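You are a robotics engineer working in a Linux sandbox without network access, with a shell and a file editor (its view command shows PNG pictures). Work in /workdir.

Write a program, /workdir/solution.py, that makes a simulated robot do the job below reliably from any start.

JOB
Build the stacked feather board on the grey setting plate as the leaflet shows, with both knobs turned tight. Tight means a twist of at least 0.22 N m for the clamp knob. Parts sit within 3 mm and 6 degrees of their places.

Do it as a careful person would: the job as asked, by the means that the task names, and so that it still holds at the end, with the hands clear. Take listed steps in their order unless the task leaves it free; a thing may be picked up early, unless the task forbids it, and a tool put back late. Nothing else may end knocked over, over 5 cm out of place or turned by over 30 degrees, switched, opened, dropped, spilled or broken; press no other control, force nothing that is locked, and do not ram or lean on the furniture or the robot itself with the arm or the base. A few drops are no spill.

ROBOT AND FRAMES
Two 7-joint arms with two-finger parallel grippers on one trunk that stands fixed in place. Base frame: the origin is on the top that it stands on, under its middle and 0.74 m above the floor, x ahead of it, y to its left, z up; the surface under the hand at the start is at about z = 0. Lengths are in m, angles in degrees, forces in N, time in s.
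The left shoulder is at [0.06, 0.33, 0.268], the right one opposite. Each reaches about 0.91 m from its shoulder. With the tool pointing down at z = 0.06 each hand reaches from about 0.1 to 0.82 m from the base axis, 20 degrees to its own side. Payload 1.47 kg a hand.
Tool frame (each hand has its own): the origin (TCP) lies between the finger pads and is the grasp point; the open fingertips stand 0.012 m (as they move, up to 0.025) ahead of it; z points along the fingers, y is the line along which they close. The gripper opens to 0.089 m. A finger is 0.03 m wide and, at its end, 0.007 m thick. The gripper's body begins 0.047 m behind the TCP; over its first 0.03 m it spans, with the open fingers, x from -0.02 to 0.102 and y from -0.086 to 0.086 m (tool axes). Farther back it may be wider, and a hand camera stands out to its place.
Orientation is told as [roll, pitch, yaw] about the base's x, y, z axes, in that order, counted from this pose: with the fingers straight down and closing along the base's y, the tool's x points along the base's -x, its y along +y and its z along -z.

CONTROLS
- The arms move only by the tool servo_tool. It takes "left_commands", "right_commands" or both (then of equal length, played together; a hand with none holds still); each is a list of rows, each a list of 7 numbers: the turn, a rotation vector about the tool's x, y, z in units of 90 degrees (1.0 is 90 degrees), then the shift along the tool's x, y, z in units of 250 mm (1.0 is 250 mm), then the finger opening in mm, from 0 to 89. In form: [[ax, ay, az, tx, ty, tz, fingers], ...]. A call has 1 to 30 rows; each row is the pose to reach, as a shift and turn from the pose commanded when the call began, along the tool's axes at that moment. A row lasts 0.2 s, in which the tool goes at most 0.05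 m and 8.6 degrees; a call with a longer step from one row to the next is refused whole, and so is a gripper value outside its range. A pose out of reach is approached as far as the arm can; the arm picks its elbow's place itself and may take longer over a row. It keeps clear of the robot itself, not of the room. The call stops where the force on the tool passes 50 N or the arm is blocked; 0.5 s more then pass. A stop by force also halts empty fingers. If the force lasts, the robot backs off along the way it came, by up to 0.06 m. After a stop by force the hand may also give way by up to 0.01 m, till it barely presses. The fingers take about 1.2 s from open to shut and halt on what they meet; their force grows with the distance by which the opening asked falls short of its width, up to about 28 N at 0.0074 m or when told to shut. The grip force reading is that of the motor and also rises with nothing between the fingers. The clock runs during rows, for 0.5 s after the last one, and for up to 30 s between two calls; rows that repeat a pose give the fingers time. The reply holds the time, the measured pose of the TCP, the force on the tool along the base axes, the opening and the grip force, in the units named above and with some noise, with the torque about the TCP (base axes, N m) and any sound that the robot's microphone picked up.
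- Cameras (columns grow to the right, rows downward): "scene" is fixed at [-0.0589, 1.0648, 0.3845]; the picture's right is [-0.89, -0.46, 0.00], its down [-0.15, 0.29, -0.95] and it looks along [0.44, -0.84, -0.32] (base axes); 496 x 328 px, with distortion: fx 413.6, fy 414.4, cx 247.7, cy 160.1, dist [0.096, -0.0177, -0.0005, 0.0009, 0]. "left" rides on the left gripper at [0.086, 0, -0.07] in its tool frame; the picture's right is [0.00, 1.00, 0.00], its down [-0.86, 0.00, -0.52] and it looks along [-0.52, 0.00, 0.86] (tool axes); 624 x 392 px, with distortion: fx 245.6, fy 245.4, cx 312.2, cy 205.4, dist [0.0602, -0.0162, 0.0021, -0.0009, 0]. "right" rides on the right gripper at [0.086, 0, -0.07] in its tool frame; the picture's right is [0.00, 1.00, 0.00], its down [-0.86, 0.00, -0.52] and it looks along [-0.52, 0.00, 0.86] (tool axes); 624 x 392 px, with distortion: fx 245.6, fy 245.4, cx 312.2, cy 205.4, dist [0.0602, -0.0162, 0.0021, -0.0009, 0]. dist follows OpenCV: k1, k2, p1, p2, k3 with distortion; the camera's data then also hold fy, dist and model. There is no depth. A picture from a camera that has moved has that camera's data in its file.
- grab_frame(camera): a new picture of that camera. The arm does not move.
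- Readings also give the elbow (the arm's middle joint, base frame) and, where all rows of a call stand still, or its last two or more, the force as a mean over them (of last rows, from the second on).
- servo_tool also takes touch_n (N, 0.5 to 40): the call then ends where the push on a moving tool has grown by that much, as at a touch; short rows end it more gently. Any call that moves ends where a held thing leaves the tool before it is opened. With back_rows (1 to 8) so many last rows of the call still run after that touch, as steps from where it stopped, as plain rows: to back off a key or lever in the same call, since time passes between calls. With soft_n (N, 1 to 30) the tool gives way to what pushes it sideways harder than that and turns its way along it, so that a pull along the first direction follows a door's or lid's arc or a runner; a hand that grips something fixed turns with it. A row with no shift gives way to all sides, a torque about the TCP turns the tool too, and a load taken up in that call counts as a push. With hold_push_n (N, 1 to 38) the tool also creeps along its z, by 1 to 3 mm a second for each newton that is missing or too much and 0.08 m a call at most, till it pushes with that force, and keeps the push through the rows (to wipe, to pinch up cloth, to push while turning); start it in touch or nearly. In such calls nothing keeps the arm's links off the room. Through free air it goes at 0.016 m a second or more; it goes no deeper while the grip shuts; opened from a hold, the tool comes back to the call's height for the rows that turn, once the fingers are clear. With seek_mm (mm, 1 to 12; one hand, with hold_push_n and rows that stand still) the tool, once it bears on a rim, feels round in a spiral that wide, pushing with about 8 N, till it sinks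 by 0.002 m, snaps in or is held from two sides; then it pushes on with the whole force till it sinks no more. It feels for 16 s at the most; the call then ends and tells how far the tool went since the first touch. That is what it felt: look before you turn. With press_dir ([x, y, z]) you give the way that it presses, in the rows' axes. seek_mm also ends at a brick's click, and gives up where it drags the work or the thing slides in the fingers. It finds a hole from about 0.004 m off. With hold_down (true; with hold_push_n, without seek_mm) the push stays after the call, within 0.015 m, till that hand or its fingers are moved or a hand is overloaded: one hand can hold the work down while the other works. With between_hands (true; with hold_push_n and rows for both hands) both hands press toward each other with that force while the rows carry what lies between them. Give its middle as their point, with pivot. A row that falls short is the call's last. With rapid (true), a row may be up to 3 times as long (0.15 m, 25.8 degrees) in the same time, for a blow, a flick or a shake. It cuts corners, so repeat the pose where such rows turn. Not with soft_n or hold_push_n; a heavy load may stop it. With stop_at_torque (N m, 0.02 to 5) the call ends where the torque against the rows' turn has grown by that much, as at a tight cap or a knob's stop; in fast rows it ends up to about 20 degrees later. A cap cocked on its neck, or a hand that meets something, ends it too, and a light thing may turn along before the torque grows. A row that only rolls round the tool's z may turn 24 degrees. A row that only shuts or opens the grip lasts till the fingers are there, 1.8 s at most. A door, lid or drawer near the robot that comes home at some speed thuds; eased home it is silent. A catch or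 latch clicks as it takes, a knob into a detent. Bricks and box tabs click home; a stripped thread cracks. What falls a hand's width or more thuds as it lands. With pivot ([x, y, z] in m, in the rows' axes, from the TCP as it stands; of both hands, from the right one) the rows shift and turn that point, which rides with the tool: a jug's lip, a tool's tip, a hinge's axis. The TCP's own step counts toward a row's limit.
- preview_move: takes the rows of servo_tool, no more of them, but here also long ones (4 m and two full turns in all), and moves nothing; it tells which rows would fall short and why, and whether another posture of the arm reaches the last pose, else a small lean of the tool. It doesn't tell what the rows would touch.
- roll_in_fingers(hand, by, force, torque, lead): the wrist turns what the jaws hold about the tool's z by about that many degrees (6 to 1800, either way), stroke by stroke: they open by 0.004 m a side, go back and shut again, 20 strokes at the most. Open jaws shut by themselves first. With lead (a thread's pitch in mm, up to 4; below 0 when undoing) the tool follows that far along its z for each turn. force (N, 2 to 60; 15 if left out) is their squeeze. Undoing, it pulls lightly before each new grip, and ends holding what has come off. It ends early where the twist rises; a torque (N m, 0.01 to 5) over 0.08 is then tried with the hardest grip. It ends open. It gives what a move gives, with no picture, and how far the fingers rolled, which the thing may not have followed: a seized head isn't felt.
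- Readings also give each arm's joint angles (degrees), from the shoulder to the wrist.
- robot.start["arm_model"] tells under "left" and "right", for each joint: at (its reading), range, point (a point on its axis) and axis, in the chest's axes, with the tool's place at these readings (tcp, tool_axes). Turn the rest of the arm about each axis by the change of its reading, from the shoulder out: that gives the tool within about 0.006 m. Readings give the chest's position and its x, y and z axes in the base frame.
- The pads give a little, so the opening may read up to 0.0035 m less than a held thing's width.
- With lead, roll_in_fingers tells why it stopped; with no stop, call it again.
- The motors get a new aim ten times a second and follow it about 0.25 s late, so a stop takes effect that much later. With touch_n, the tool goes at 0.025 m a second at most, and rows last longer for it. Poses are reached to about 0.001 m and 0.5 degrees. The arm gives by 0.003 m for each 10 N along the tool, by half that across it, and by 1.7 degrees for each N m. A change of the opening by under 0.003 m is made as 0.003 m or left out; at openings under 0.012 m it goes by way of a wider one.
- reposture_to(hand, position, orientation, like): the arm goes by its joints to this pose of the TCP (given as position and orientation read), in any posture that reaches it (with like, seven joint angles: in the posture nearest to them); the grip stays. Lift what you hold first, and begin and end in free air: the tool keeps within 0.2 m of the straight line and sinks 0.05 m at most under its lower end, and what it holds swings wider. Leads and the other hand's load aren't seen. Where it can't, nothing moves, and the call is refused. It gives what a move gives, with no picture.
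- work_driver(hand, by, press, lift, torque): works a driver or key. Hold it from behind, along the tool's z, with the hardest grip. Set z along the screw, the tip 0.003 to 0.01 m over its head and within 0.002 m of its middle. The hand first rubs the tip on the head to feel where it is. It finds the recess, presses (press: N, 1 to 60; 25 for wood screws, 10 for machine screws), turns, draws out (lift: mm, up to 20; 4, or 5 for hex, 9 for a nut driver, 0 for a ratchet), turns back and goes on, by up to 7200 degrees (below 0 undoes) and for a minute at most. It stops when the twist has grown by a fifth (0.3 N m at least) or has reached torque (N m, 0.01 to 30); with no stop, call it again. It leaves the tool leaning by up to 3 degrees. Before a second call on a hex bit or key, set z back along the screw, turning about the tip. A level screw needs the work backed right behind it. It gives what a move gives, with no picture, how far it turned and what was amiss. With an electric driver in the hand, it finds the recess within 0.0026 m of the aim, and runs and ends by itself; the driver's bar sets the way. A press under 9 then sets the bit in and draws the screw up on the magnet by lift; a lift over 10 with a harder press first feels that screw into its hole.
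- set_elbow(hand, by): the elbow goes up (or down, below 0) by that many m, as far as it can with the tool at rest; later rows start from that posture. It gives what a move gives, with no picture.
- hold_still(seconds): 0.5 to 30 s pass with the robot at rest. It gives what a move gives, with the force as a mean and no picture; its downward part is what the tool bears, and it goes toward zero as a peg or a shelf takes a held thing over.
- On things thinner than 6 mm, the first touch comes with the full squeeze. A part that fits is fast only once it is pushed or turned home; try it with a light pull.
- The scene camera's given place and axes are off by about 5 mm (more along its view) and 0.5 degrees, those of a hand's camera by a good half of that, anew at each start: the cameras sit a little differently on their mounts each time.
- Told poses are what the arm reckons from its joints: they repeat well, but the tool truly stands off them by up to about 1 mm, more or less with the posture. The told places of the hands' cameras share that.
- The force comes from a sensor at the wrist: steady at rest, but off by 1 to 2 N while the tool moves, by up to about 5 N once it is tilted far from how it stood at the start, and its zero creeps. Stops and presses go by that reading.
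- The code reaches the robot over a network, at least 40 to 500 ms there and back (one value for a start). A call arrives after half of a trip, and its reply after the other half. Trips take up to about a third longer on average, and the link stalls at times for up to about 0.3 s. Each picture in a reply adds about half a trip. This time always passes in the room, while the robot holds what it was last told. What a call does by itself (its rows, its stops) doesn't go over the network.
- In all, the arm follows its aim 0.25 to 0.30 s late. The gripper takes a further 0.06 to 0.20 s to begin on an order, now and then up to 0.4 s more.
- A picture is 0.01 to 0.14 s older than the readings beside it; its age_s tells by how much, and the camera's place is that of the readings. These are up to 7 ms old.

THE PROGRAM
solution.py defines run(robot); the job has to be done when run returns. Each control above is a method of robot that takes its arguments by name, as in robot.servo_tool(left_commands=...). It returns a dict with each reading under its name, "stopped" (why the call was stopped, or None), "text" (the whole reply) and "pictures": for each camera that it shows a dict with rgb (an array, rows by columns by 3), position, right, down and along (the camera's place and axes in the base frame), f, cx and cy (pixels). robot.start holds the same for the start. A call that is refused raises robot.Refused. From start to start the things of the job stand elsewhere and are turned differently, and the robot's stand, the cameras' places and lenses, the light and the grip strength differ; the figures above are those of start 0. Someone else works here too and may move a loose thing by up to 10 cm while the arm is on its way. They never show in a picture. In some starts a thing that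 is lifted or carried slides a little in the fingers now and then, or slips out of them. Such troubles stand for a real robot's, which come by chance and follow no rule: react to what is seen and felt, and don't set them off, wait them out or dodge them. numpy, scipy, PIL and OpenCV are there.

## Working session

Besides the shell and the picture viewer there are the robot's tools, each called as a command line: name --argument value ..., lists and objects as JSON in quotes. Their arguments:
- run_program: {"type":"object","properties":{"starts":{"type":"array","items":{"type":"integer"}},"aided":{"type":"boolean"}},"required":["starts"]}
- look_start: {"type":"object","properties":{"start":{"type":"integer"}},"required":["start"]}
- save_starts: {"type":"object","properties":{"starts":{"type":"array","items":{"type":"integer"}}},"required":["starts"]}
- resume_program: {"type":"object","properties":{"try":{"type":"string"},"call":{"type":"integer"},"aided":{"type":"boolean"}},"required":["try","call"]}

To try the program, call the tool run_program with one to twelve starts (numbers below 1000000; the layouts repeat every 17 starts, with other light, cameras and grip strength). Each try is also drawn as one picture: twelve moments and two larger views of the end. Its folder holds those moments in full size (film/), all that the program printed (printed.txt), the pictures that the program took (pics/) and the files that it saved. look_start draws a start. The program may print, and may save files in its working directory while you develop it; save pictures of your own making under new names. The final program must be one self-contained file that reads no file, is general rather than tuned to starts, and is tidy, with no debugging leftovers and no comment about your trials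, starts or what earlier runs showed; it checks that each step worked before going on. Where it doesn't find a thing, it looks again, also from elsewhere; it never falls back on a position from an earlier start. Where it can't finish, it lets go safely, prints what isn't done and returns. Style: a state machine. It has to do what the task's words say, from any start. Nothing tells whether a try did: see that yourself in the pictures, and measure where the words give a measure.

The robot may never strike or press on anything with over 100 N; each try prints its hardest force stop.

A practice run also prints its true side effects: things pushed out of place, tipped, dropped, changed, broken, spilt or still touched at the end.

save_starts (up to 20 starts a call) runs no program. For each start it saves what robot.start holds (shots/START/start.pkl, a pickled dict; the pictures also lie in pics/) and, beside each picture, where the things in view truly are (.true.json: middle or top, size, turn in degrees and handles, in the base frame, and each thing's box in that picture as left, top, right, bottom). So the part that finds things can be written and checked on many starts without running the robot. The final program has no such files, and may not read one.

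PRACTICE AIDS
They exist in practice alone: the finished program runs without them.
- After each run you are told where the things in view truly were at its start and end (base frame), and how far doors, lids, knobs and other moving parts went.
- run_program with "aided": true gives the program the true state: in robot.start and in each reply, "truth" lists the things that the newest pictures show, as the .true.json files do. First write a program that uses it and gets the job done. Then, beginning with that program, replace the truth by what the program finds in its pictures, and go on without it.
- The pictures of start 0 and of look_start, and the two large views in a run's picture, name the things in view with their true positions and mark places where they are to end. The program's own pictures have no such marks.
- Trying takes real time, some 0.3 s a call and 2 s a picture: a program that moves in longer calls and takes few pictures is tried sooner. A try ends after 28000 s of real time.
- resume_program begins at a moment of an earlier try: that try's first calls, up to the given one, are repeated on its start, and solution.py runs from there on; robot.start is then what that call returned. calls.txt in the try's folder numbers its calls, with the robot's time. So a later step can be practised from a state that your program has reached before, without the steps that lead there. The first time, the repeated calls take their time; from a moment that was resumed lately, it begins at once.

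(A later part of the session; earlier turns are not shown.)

```bash
cd /workdir; wc -l src/*; ls dev; cat build.py
```

```text
  109 src/a_geometry.py
   70 src/b_parts.py
  360 src/c_vision.py
  241 src/d_arm.py
  191 src/e_bench.py
  187 src/f_plan.py
  751 src/g_job.py
 1909 total
base.py
bench0.pkl
bench1.pkl
bench10.pkl
bench11.pkl
bench12.pkl
bench13.pkl
bench14.pkl
bench15.pkl
bench16.pkl
bench2.pkl
bench3.pkl
bench4.pkl
bench5.pkl
bench6.pkl
bench7.pkl
bench8.pkl
bench9.pkl
bundle.py
col.py
debug.py
e1.py
e2.py
e3.py
ed.py
exp.py
fitdev.py
fitplate.py
geo.py
hunts.py
kin.py
lib.py
mc.py
mc2.py
pocket.py
refine.py
resid.py
s.py
show.py
slide.py
survey_run.py
t.py
t1.py
t2.py
testbench.py
testdet.py
testplan.py
why.py
why2.py
why3.py
x1.py
x10.py
x11.py
x12.py
x13.py
x14.py
x15.py
x16.py
x17.py
x18.py
x19.py
x2.py
x20.py
x3.py
x4.py
x5.py
x6.py
x7.py
x8.py
x9.py
"""build.py final | dev [stop=N] [resume=RUN:CALL] [state=NAME] [extra=FILE]"""
import glob,sys,base64,zlib,os
src=''.join(open(f).read() for f in sorted(glob.glob('/workdir/src/[a-z]_*.py')))
opt=dict(a.split('=') for a in sys.argv[2:])
if sys.argv[1]=='final':
    src=''.join(l for l in src.splitlines(True) if not l.rstrip().endswith('#dbg'))
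else:
    if 'stop' in opt: src+=f"\nSTOP_AT={opt['stop']}\n"
    if 'cap' in opt: src+=f"\nCAP={opt['cap']}\n"
    if 'state' in opt: src+=f"\nRESUME_STATE={opt['state']!r}\n"
    if 'resume' in opt:
        r,c=opt['resume'].split(':'); f=min(glob.glob(f"/workdir/runs/{r}*/state_{c}.pkl"),key=len)
        src+='\nRESUME=%r\n'%base64.b64encode(zlib.compress(open(f,'rb').read(),9)).decode()
    src+=open('/workdir/dev/debug.py').read()
    if 'extra' in opt: src+=open(opt['extra']).read()
open('/workdir/solution.py','w').write(src); compile(src,'solution.py','exec'); print(len(src.splitlines()),'lines')
```

```bash
cd /workdir; cat src/a_geometry.py src/b_parts.py
```

```text
import collections
import contextlib
import copy
import functools
import itertools

import cv2
import numpy as np
from scipy import ndimage
from scipy.spatial.transform import Rotation

MM = 0.001
UP = np.array([0.0, 0.0, 1.0])
DOWN = np.diag([-1.0, 1.0, -1.0, 1.0])


# ------------------------------------------------------------------ frames (4 x 4 matrices)

def pose(position=(0, 0, 0), turn=(0, 0, 0)):
    """The frame at a position, turned by a rotation vector in degrees."""
    T = np.eye(4)
    T[:3, :3] = cv2.Rodrigues(np.radians(np.array(turn, float)))[0]
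    T[:3, 3] = position
    return T


def flat(x, y, z=0.0, yaw=0.0):
    return pose((x, y, z), (0, 0, yaw))


def raised(T, height):
    return flat(0, 0, height) @ T


def swing(direction, to):
    """The shortest turn that takes one direction to another."""
    axis = np.cross(direction, to) + (1e-9, 0, 0)
    return pose(turn=axis / norm(axis) * np.degrees(np.arctan2(norm(axis), np.dot(direction, to))))


def inv(T):
    return np.linalg.inv(T)


def apply(T, points):
    return np.asarray(points, float) @ T[:3, :3].T + T[:3, 3]


def turn_of(T):
    return Rotation.from_matrix(T[:3, :3]).as_rotvec(degrees=True)


def yaw_of(T):
    return np.degrees(np.arctan2(T[1, 0], T[0, 0]))


def tilt_of(T):
    return np.degrees(np.arccos(min(1.0, abs(T[2, 2]))))


def wrap(angle, period=360.0):
    return (angle + period / 2) % period - period / 2


def norm(v):
    return np.linalg.norm(v, axis=-1)


def apart(A, B):
    """The level distance between two frames."""
    return norm(A[:2, 3] - B[:2, 3])


# ------------------------------------------------------------------ outlines (in mm)

def oblong(width, depth, radius=0.0, x=0.0, y=0.0):
    """The corners of a rectangle with rounded corners, counterclockwise."""
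    points = []
    for k, (sx, sy) in enumerate(((1, 1), (-1, 1), (-1, -1), (1, -1))):
        for a in np.radians(90 * k + np.linspace(0, 90, 6 if radius else 1)):
            points.append((x + sx * (width / 2 - radius) + radius * np.cos(a),
                           y + sy * (depth / 2 - radius) + radius * np.sin(a)))
    return np.array(points)


def circle(radius, x=0.0, y=0.0):
    a = np.radians(np.arange(0, 360, 7.5))
    return np.column_stack([x + radius * np.cos(a), y + radius * np.sin(a)])


def lift(outline, z):
    """An outline in mm as points in m at the height z (mm)."""
    return np.column_stack([outline, np.full(len(outline), z)]) * MM


def rim(outline, z, step, hole=False):
    """Samples along the edge of a level face: rows of position and direction out of the face."""
    a, b = outline, np.roll(outline, -1, axis=0)
    length = norm(b - a)
    end = np.cumsum(length)
    at = np.arange(step / 2, end[-1], step)
    i = np.searchsorted(end, at)
    along = (b - a)[i] / length[i, None]
    points = b[i] - along * (end[i] - at)[:, None]
    outward = np.column_stack([along[:, 1], -along[:, 0], np.zeros(len(i))]) * (-1 if hole else 1)
    directions = (b - a) / np.maximum(length, 1e-9)[:, None]
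    corners = a[(directions * np.roll(directions, 1, axis=0)).sum(1) < 0.7]
    clear = np.all(norm(points[:, None] - corners[None]) > 1.2, axis=1)
    return np.hstack([lift(points, z), outward])[clear]


# ------------------------------------------------------------------ the parts
# A part's frame lies in its underside. Seen from the feathers' side, x runs to the right and y away.

class Shape:
    """A part as its top face: outline and holes in mm, with the bulk that the hands must avoid."""

    def __init__(self, name, outline, height, holes=(), period=360, grain=1.5, bulk=(), yaws=None):
        self.name, self.outline, self.holes = name, np.array(outline, float), list(holes)
        self.height, self.period, self.grain = height * MM, period, grain * MM
        self.edges = np.vstack([rim(self.outline, height, grain * 0.8)]
                               + [rim(hole, height, grain * 0.8, True) for hole in holes])
        self.radius = norm(self.outline).max() * MM
        self.bulk = list(bulk)
        self.yaws = yaws or range(0, max(period, 1), 4 if self.radius > 0.05 else 8)


def block(x, y, z, width, depth, height, yaw=0.0, rounding=0.0):
    """A box given in mm by its middle and size: its frame, half sizes and the rounding around it."""
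    return flat(x * MM, y * MM, z * MM, yaw), np.array([width, depth, height]) * MM / 2, rounding * MM


STUD_X = (-78.0, 78.0)
STUD_TOP = 89 * MM
POCKET_X = (-56.0, -24.0, 8.0, 40.0, 72.0)
GROOVE = flat(0, 15 * MM, 9 * MM)

PLATE = Shape("plate", oblong(229.6, 139.6), 18,
              [oblong(191.2, 20.3, 0, 0, 15)] + [circle(3.1, x, y) for x in (-105, 105) for y in (-59, 59)], 360, 4,
              [block(0, 0, 9, 230, 140, 18)], range(-178, 0, 4))
LEAFLET = Shape("leaflet", oblong(420, 60, 0, 0, 30), 0, (), 360, 5,
                [(pose((0, 0.078, 0.133), (60, 0, 0)), np.array([0.21, 0.155, 0.0]), 0.008),
                 block(0, 135, 45, 420, 115, 90, 0, 8)], range(-120, -58, 2))
BAR = Shape("mitre bar", oblong(189.7, 18.7), 9, (), 180, 2,
            [block(0, 0, 4.5, 190, 19, 9)] + [block(x, 0, 45, 0, 0, 82, 0, 4) for x in STUD_X])
BODY = Shape("body", np.vstack([oblong(190, 97, 10, 0, -0.5)[:12], oblong(190, 97, 3, 0, -0.5)[12:18],
                                [(x + dx, y) for x in POCKET_X
                                 for dx, y in ((-5.1, -49), (-8.8, -35.6), (8.8, -35.6), (5.1, -49))],
                                oblong(190, 97, 3, 0, -0.5)[18:]]), 19,
             [oblong(104, 42, 8, 0, 5)] + [oblong(9, 21, 4.49, x) for x in STUD_X], 360, 2.5,
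             [block(0, 37, 9.5, 190, 22, 19), block(0, -32.5, 9.5, 190, 33, 19),
              block(-73.5, -0.5, 9.5, 43, 97, 19), block(73.5, -0.5, 9.5, 43, 97, 19)])
FEATHER = Shape("feather", [(8, 13), (-8, 13), (-4.5, 0), (-4.5, -2), (-24.1, -36), (-15.1, -36),
                            (4.5, -2), (4.5, 0)], 16, (), 360, 1.2,
                [block(0, 6, 8, 14, 14, 16), block(-9.8, -19, 8, 8, 42, 16, -30)])
SPACER = Shape("spacer", circle(14), 28, [circle(4.35)], 0, 1.2, [block(0, 0, 14, 0, 0, 0, 0, 17)])
_LOBES = np.radians(np.arange(0, 360, 4))
KNOB = Shape("knob", (19.5 + 2.4 * np.cos(5 * _LOBES))[:, None]
             * np.column_stack([np.cos(_LOBES), np.sin(_LOBES)]), 25, [circle(6.2)], 72, 1.2,
             [block(0, 0, 14, 16, 16, 0, 0, 13)])
KNOB_RING = rim(KNOB.holes[0], 25, 0.6)
NEEDED = {BAR: 1, BODY: 2, FEATHER: 10, SPACER: 2, KNOB: 2}


# ------------------------------------------------------------------ the hand

def tip_reach(opening):
    """How far the fingertips stand ahead of the TCP at an opening in mm."""
    return np.sqrt(0.055 ** 2 - (opening * MM / 2 - 0.009) ** 2) - 0.030


def finger_boxes(opening):
    """Corners of boxes around the fingers and their links in the tool's frame."""
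    half, tip = opening * MM / 2, tip_reach(opening)
    return [np.array(list(itertools.product((-0.0165, 0.0165), (side * (half + inner), side * (half + outer)),
                                            (tip - low, tip - high))))
            for side in (1, -1)
            for inner, outer, low, high in ((-0.001, 0.008, -0.001, 0.04), (0.0, 0.015, 0.011, 0.04),
                                            (-0.002, 0.024, 0.036, 0.06), (0.0, 0.05, 0.055, 0.085))]
```

```bash
cd /workdir; cat src/c_vision.py
```

```text
# ------------------------------------------------------------------ pictures

def camera_frame(picture):
    T = np.eye(4)
    axes = np.column_stack([picture["right"], picture["down"], picture["along"]])
    T[:3, :3] = Rotation.from_matrix(axes).as_matrix()
    T[:3, 3] = picture["position"]
    return T


class View:
    """A picture of a hand's camera, with the tool's pose and a mask of what is hidden in it."""

    def __init__(self, picture, tool, mount, opening):
        self.rgb = picture["rgb"].astype(np.float32)
        self.focal = np.array([picture["f"], picture["fy"]])
        self.centre = np.array([picture["cx"], picture["cy"]])
        self.dist = picture["dist"]
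        self.tool, self.mount = tool, mount
        self.hidden = self.covered([apply(tool, box) for box in finger_boxes(opening)], 3)
        self.hidden[:3] = self.hidden[-3:] = self.hidden[:, :3] = self.hidden[:, -3:] = True

    @property
    def camera(self):
        return self.tool @ self.mount

    def tint(self):
        return against_wood(self.rgb)

    def pixels(self, points):
        """Where points given in the camera's frame show; those far outside the view go off the picture."""
        depth = np.maximum(points[..., 2], 0.003)
        x, y = np.clip(points[..., 0] / depth, -1.9, 1.9), np.clip(points[..., 1] / depth, -1.5, 1.5)
        k1, k2, p1, p2, k3 = self.dist
        r2 = x * x + y * y
        k = 1 + r2 * (k1 + r2 * (k2 + r2 * k3))
        return np.stack([x * k + 2 * p1 * x * y + p2 * (r2 + 2 * x * x),
                         y * k + 2 * p2 * x * y + p1 * (r2 + 2 * y * y)], -1) * self.focal + self.centre

    def project(self, points):
        return self.pixels(apply(inv(self.camera), points))

    def colours(self, pixels):
        grid = pixels.astype(np.float32)
        return np.maximum(cv2.remap(self.rgb, grid[..., 0], grid[..., 1], cv2.INTER_CUBIC), 0)

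    def shows(self, pixels):
        rows, columns = self.hidden.shape
        return ~self.hidden[np.clip(pixels[..., 1].round(), 0, rows - 1).astype(int),
                            np.clip(pixels[..., 0].round(), 0, columns - 1).astype(int)]

    def covered(self, solids, margin):
        """The pixels that convex solids cover, each given by its corners."""
        cover = np.zeros(self.rgb.shape[:2], np.uint8)
        for corners in solids:
            hull = cv2.convexHull(self.project(corners).round().astype(np.int32))
            cv2.fillConvexPoly(cover, hull, 1)
            cv2.polylines(cover, [hull], True, 1, max(2 * margin, 1))
        return cover > 0

    def showing(self, solids):
        """The pixels whose rays meet one of the solids above the table."""
        rows, columns = self.hidden.shape
        pixels = np.stack(np.meshgrid(np.arange(0.5, columns, 2), np.arange(0.5, rows, 2)), -1)
        rays = cv2.undistortPoints(((pixels - self.centre) / self.focal).reshape(-1, 1, 2), np.eye(3), np.array(self.dist))
        rays, eye = cv2.convertPointsToHomogeneous(rays)[:, 0] @ self.camera[:3, :3].T, self.camera[:3, 3]
        met = solids.meet(eye, rays, eye[2] / np.maximum(-rays[:, 2], 0.01))
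        return met.reshape(pixels.shape[:2]).repeat(2, 0).repeat(2, 1)

    def without(self, pixels):
        view = copy.copy(self)
        view.hidden = self.hidden | pixels
        return view


# ------------------------------------------------------------------ fitting edges

def trace_edges(view, in_camera, edges, reach):
    """Searches across each edge sample for the place where the face's colour ends.

    Returns the pixels found, the search directions, which samples are in sight and which were found."""
    points = apply(in_camera, edges[:, :3])
    outward = edges[:, 3:] @ in_camera[:3, :3].T
    at = view.pixels(points)
    along = view.pixels(points + 1e-4 * np.cross(in_camera[:3, 2], outward)) - at
    along /= np.maximum(norm(along), 1e-9)[:, None]
    across = np.column_stack([along[:, 1], -along[:, 0]])
    across *= np.sign(((view.pixels(points + 1e-4 * outward) - at) * across).sum(1))[:, None]
    seen = view.shows(at - reach * across) & view.shows(at + reach * across)
    if seen.sum() < 5:
        return at, across, seen, np.zeros_like(seen)
    steps = np.arange(-reach - 3, reach + 3.1, 0.5)
    line = at[:, None] + across[:, None] * steps[:, None]
    profile = sum(view.colours(line + k * along[:, None]) for k in (-1, 0, 1)) / 3
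    change = norm(profile[:, 7:-3] - profile[:, 3:-7])
    inner, steps = np.log(profile[:, :-10] + 8), steps[5:-5]
    face = np.median(inner[seen, max(0, len(steps) // 2 - 3)], axis=0)
    merit = np.sqrt(change) * np.exp(-0.5 * (norm(inner - face) / 0.45) ** 2 - 0.5 * (steps / reach) ** 2)
    row, i = np.arange(len(at)), merit[:, 1:-1].argmax(1) + 1
    for _ in range(3):
        i = np.clip(i + (change[row, i + 1] > change[row, i]) - (change[row, i - 1] > change[row, i]),
                    1, len(steps) - 2)
    before, peak, after = change[row, i - 1], change[row, i], change[row, i + 1]
    offset = steps[i] + 0.25 * np.clip((before - after) / np.minimum(before - 2 * peak + after, -1e-6), -2, 2)
    return at + across * offset[:, None], across, seen, seen & (peak > 9) & (np.abs(offset) < reach)


def align(sightings, place, count, reaches):
    """Finds the `count` unknowns, each of unit spread, that lay edge models on their pictures.

    sightings are pairs of a view and edges; place(x) gives for each the model's frame in the camera's.
    Returns the unknowns, the share of the edge in sight and the share of that which matches."""
    x = np.zeros(count)
    for reach in reaches:
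        traced = [trace_edges(view, T, edges, reach) for (view, edges), T in zip(sightings, place(x))]

        def misfit(y):
            return np.concatenate([((view.pixels(apply(T, edges[found, :3])) - at[found]) * across[found]).sum(1)
                                   for (view, edges), T, (at, across, _, found)
                                   in zip(sightings, place(y), traced)])

        for _ in range(3):
            error = misfit(x)
            slope = np.column_stack([(misfit(x + 0.01 * e) - error) / 0.01 for e in np.eye(count)])
            weight = 1 / (1 + (error / (0.2 * reach)) ** 2) ** 1.5 / 0.6 ** 2
            x = x - np.linalg.solve(slope.T @ (slope * weight[:, None]) + np.eye(count),
                                    slope.T @ (weight * error) + x)
    seen = np.concatenate([t[2] for t in traced])
    return x, seen.mean(), (np.abs(misfit(x)) < 0.7).sum() / max(seen.sum(), 8)


Fit = collections.namedtuple("Fit", "pose seen match")


def fit(sightings, guess, spread, reaches=(5, 3, 2, 1.5), axes=np.eye(4)):
    """Refines a pose; spread says how far it may be off along (mm) and about (degrees) axes that ride with it."""
    spread = np.array(spread, float)
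    free = np.flatnonzero(spread)
    to_cameras = [inv(view.camera) for view, _ in sightings]

    def moved(x):
        change = np.zeros(6)
        change[free] = x * spread[free]
        return guess @ axes @ pose(change[:3] * MM, change[3:]) @ inv(axes)

    x, seen, match = align(sightings, lambda y: [T @ moved(y) for T in to_cameras], len(free), reaches)
    return Fit(moved(x), seen, match)


def facing(view, T, edges):
    """Which edge samples of a part at T lie on a side that is turned toward the camera."""
    return ((apply(inv(T), view.camera[:3, 3]) - edges[:, :3]) * edges[:, 3:]).sum(1) > 0


def silhouette(view, shape, T):
    """The edges along which a held part stands out.

    Those of a feather's head or a spacer are the far ones of its top and the near ones above its lead-in."""
    if shape is KNOB:
        return [KNOB_RING]
    if shape not in (FEATHER, SPACER):
        return [shape.edges]
    top, low = (rim(shape.outline, z, 0.6) for z in (shape.height / MM, 1.6 * (shape is FEATHER)))
    head, near = (top[:, 1] > 0) | (shape is SPACER), facing(view, T, top)
    return [top[head & ~near], low[head & near]]


# ------------------------------------------------------------------ finding parts on the table

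def between(value, low, high, soft):
    return np.clip(np.minimum(value - low, high - value) / soft + 0.5, 0, 1)


def colour_range(*bounds):
    """A test of how well tints lie within bounds, each given as low, high and softness."""
    return lambda *tint: np.prod([between(value, *bound) for value, bound in zip(tint, bounds)], axis=0)


WOOD = colour_range((-0.7, 0.3, 0.01), (-0.06, 0.06, 0.01), (-0.09, 0.09, 0.01))
PAPER = colour_range((-0.25, 2, 0.01), (0.06, 0.3, 0.01), (0.1, 0.45, 0.01))
GREY = colour_range((-1.2, -0.1, 0.2), (0.03, 0.4, 0.05), (0.13, 0.5, 0.08))
BLACK = colour_range((-5, -0.8, 0.3), (-0.1, 0.4, 0.1))
LOOKS = {  # a part's colour, and the least stencil score and edge match at which it counts as found
    PLATE: (GREY, 0.7, 0.3),
    BAR: (colour_range((-0.4, 0.8, 0.15), (0.03, 0.3, 0.05), (0.13, 0.45, 0.08)), 0.6, 0.6),
    BODY: (colour_range((-5, 5, 1), (0.42, 3, 0.2), (0.0, 0.45, 0.1)), 0.33, 0.55),
    FEATHER: (colour_range((0.08, 0.9, 0.14), (0.04, 0.2, 0.05), (0.0, 0.18, 0.05)), 0.33, 0.86),
    SPACER: (colour_range((-0.15, 0.8, 0.2), (0.06, 0.3, 0.05), (0.16, 0.45, 0.08)), 0.33, 0.75),
    KNOB: (lambda *tint: np.maximum(BLACK(*tint), GREY(*tint)), 0.33, 0.55),
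}


def tints(rgb):
    """Lightness, green over red and blue over green, as logarithms."""
    log = np.log(rgb + 4)
    return np.stack([log.mean(-1), log[..., 1] - log[..., 0], log[..., 2] - log[..., 1]], -1)


def against_wood(rgb):
    """The picture's tints less those of the bare table near each pixel."""
    tint = tints(cv2.GaussianBlur(rgb, (0, 0), 0.6))
    small = cv2.resize(tint, None, fx=0.25, fy=0.25, interpolation=cv2.INTER_AREA)
    warmth = -small[..., 1] - small[..., 2]
    lit = (small[..., 0] > 3.9) & (warmth < 0.85)
    usual = np.median(small[lit & (warmth >= np.percentile(warmth[lit], 93) - 0.1)], axis=0)
    bare = ((np.abs(small[..., 1] - usual[1]) < 0.065) & (np.abs(small[..., 2] - usual[2]) < 0.08)
            & (small[..., 0] > usual[0] - 0.7)).astype(np.float32)
    total, weight = 1e-5 * usual, 1e-5
    for width, share in ((7, 1), (25, 0.03)):
        total = total + share * cv2.GaussianBlur(small * bare[..., None], (0, 0), width)
        weight = weight + share * cv2.GaussianBlur(bare, (0, 0), width)[..., None]
    return tint - cv2.resize((total / weight).astype(np.float32), tint.shape[1::-1])


def plan_view(view, image, cells):
    """The image's values at a grid of places, and which of them are in sight."""
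    pixels = view.project(cells).astype(np.float32)
    return cv2.remap(image.astype(np.float32), pixels[..., 0], pixels[..., 1], cv2.INTER_LINEAR), view.shows(pixels)


def grid(low, high, height, grain):
    xs, ys = (np.arange(a, b, grain) for a, b in zip(low, high))
    return np.stack(np.meshgrid(xs, ys, [height]), -1)[:, :, 0]


@functools.lru_cache(None)
def stencil(shape, yaw):
    """Weights that reward the part's colour on its top face and punish it just outside."""
    size = int(shape.radius / shape.grain) + 5
    face = np.zeros((2 * size + 1,) * 2, np.uint8)
    for k, outline in enumerate([shape.outline] + (shape.holes if shape is not PLATE else [])):
        corners = apply(flat(0, 0, 0, yaw), lift(outline, 0))[:, :2] / shape.grain + size
        cv2.fillPoly(face, [(corners * 16).round().astype(np.int32)], int(k == 0), shift=4)
    ring = cv2.dilate(face, np.ones((3, 3), np.uint8), iterations=3) - face
    return ((4 if shape is LEAFLET else 1) * face / face.sum() - ring / ring.sum()).astype(np.float32)


def best_places(image, cells, shape, least):
    """Where the shape's stencil suits a plan view: pairs of pose and score, the best first."""
    best, best_yaw = np.zeros_like(image), np.zeros_like(image)
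    for yaw in shape.yaws:
        score = cv2.filter2D(image, -1, stencil(shape, yaw), borderType=cv2.BORDER_CONSTANT)
        best_yaw[score > best] = yaw
        best = np.maximum(best, score)
    peaks = np.argwhere((best > least) & (best == ndimage.maximum_filter(best, int(shape.radius / shape.grain))))
    return [(flat(*cells[row, column, :2], 0, best_yaw[row, column]), best[row, column])
            for row, column in sorted(peaks, key=lambda cell: -best[tuple(cell)])[:20]]


def detect(view, shape, middle, span):
    """The upright parts of one shape on the table within `span` of `middle`: pairs of pose and match."""
    colour, least_score, least_match = LOOKS[shape]
    cells = grid(middle - span - shape.radius, middle + span + shape.radius, shape.height, shape.grain)
    image, visible = plan_view(view, colour(*np.moveaxis(view.tint, -1, 0)), cells)
    spread, found = (3, 3, 0, 0, 0, 5 if shape.period else 0), []
    for guess, _ in best_places(image * visible, cells, shape, least_score):
        guesses = [guess] + [guess @ flat(0, y * MM, 0, 180) for y in (-6, 3) if shape is BODY]
        result = max((fit([(view, shape.edges)], T, spread, (5, 3, 2, 1.5)) for T in guesses), key=lambda f: f.match)
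        if result.seen > 0.85 and result.match > least_match and all(
                apart(result.pose, T) > 0.6 * shape.radius for T, _ in found):
            found.append((result.pose, result.match))
    return found


# ------------------------------------------------------------------ finding parts that have fallen

def skin_of(prisms, step):
    """Even samples over upright prisms (outline, low, high in mm): rows of position and outward direction."""
    def within(outline, point):
        return cv2.pointPolygonTest(outline.astype(np.float32), point[:2], False) > 0

    rows = []
    for outline, low, high in prisms:
        cells = grid(outline.min(0) + step / 2, outline.max(0), 0, step).reshape(-1, 3)[:, :2]
        inside = [cell for cell in cells if within(outline, cell)]
        rows += [np.hstack([lift(inside, z), [outward] * len(inside)]) for z, outward in ((low, -UP), (high, UP))]
        rows += [rim(outline, z, step) for z in np.arange(low + step / 2, high, step)]
    rows = np.vstack(rows)
    return rows[[not any(low < point[2] < high and within(outline, point) for outline, low, high in prisms)
                 for point in rows[:, :3] / MM + rows[:, 3:] / 2]]


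SKINS = {
    BAR: skin_of([(BAR.outline, 0, 9)] + [(circle(4, x), 9, 89) for x in STUD_X], 4.5),
    BODY: skin_of([(oblong(190, 22, 0, 0, 37), 0, 19), (oblong(190, 33, 0, 0, -32.5), 0, 19)]
                  + [(oblong(43, 42, 0, x, 5), 0, 19) for x in (-73.5, 73.5)], 10),
    FEATHER: skin_of([(FEATHER.outline, 0, 16)], 2.67),
    SPACER: skin_of([(SPACER.outline, 0, 28)], 4),
    KNOB: skin_of([(KNOB.outline, 12, 25), (circle(10.5), 0, 12)], 4),
}
RESTS = {  # the directions of a part's own frame that can point down when it lies at rest, from upright to upside down
    BAR: [-UP, (0, 1, 0), (0, -1, 0)],
    BODY: [-UP, UP],
    FEATHER: [-UP, (0.87, -0.5, 0), (-0.95, 0.31, 0), (0, 1, 0), UP],
    SPACER: [-UP, UP, (1, 0, 0)],
    KNOB: [-UP, (0.68, 0.5, -0.53), (0.81, 0.59, 0), UP],
}


def colour_mask(view, shape):
    return cv2.GaussianBlur(LOOKS[shape][0](*np.moveaxis(view.tint, -1, 0)).astype(np.float32), (0, 0), 1.5)


def colour_patches(views, shape, cells):
    """The places of a grid at which two views or more show a patch of the part's colour: pairs of vote and place."""
    values, visible = np.array([plan_view(view, colour_mask(view, shape), cells) for view in views]).swapaxes(0, 1)
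    agreed = np.where(visible, values, 1).min(0) * (visible.sum(0) >= 2)
    votes = ndimage.gaussian_filter(agreed, 2) - ndimage.gaussian_filter(agreed, 10)
    peaks = (votes > 0.2) & (votes == ndimage.maximum_filter(votes, 15))
    return list(zip(votes[peaks], cells[peaks]))


def lying_pose(views, shape, spot):
    """The pose in which a part, on something as high as `spot` and near it, best explains the patches of its colour.

    The steep faces of a pale part seldom show that colour. Returns the pose, and its match less that around it."""
    skin, masks, random = SKINS[shape], [colour_mask(view, shape) for view in views], np.random.default_rng(0)
    middle, steep = skin[:, :3].mean(0), 1 if shape in (KNOB, BODY) else 0.1

    def weigh(places, turns):
        points, normals = (rows @ turns.swapaxes(1, 2) for rows in (skin[:, :3] - middle, skin[:, 3:]))
        places = places - UP * points[..., 2].min(1)[:, None]
        points, up = points + places[:, None], np.interp(normals[..., 2], (0.5, 0.7), (steep, 1))
        score = full = 1e-9
        for view, mask in zip(views, masks):
            colour, visible = plan_view(view, mask, points)
            rays = view.camera[:3, 3] - points
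            area = visible * np.maximum((rays * normals).sum(-1) / norm(rays), 0)
            score = score + (area * (colour * (0.3 + 0.7 * up) - (1 - colour) * 0.8 * up)).sum(1)
            full = full + (area * up).sum(1)
        return score, score / full, places

    def climb(place, turn, rounds, tipping):
        for share in rounds:
            jitter = np.vstack([np.zeros(6), random.normal(size=(24, 6))]) * share
            places = np.abs(UP * (place + jitter[:, :3] * 0.008 * tipping)) + (1, 1, 0) * (
                place + jitter[:, :3] * 0.2 * shape.radius)
            turns = Rotation.from_rotvec(jitter[:, 3:] * (0.3 * tipping, 0.3 * tipping, 0.25)).as_matrix() @ turn
            scores = weigh(places, turns)[0]
            place, turn = places[scores.argmax()], turns[scores.argmax()]
        return scores.max(), place, turn

    def best(trials, count):
        return sorted(trials, key=lambda trial: -trial[0])[:count]

    trials = [climb(spot, flat(0, 0, 0, yaw)[:3, :3] @ swing(down, -UP)[:3, :3], (1, 1, 0.6), False)
              for down in RESTS[shape] for yaw in range(0, 360, 30)]
    trials = best([climb(*trial[1:], np.geomspace(0.5, 0.08, 6), False) for trial in best(trials, 16)], 5)
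    tipped = best([climb(*trial[1:], np.geomspace(1, 0.1, 20), True) for trial in trials], 1)[0]
    _, place, turn = tipped if tipped[0] > 1.12 * trials[0][0] else trials[0]
    _, match, places = weigh(place[None], turn[None])
    T = pose(places[0], Rotation.from_matrix(turn).as_rotvec(degrees=True)) @ pose(-middle)
    solid = [apply(T, skin[:, :3])]
    around = np.concatenate([mask[view.covered(solid, 10) & ~view.covered(solid, 4) & ~view.hidden]
                             for view, mask in zip(views, masks)])
    print("     match %.2f around %.2f" % (match[0], around.mean()), apply(T, middle)) if globals().get("VERBOSE") else 0  #dbg
    return T, match[0] - around.sum() / (len(around) + 1)
```

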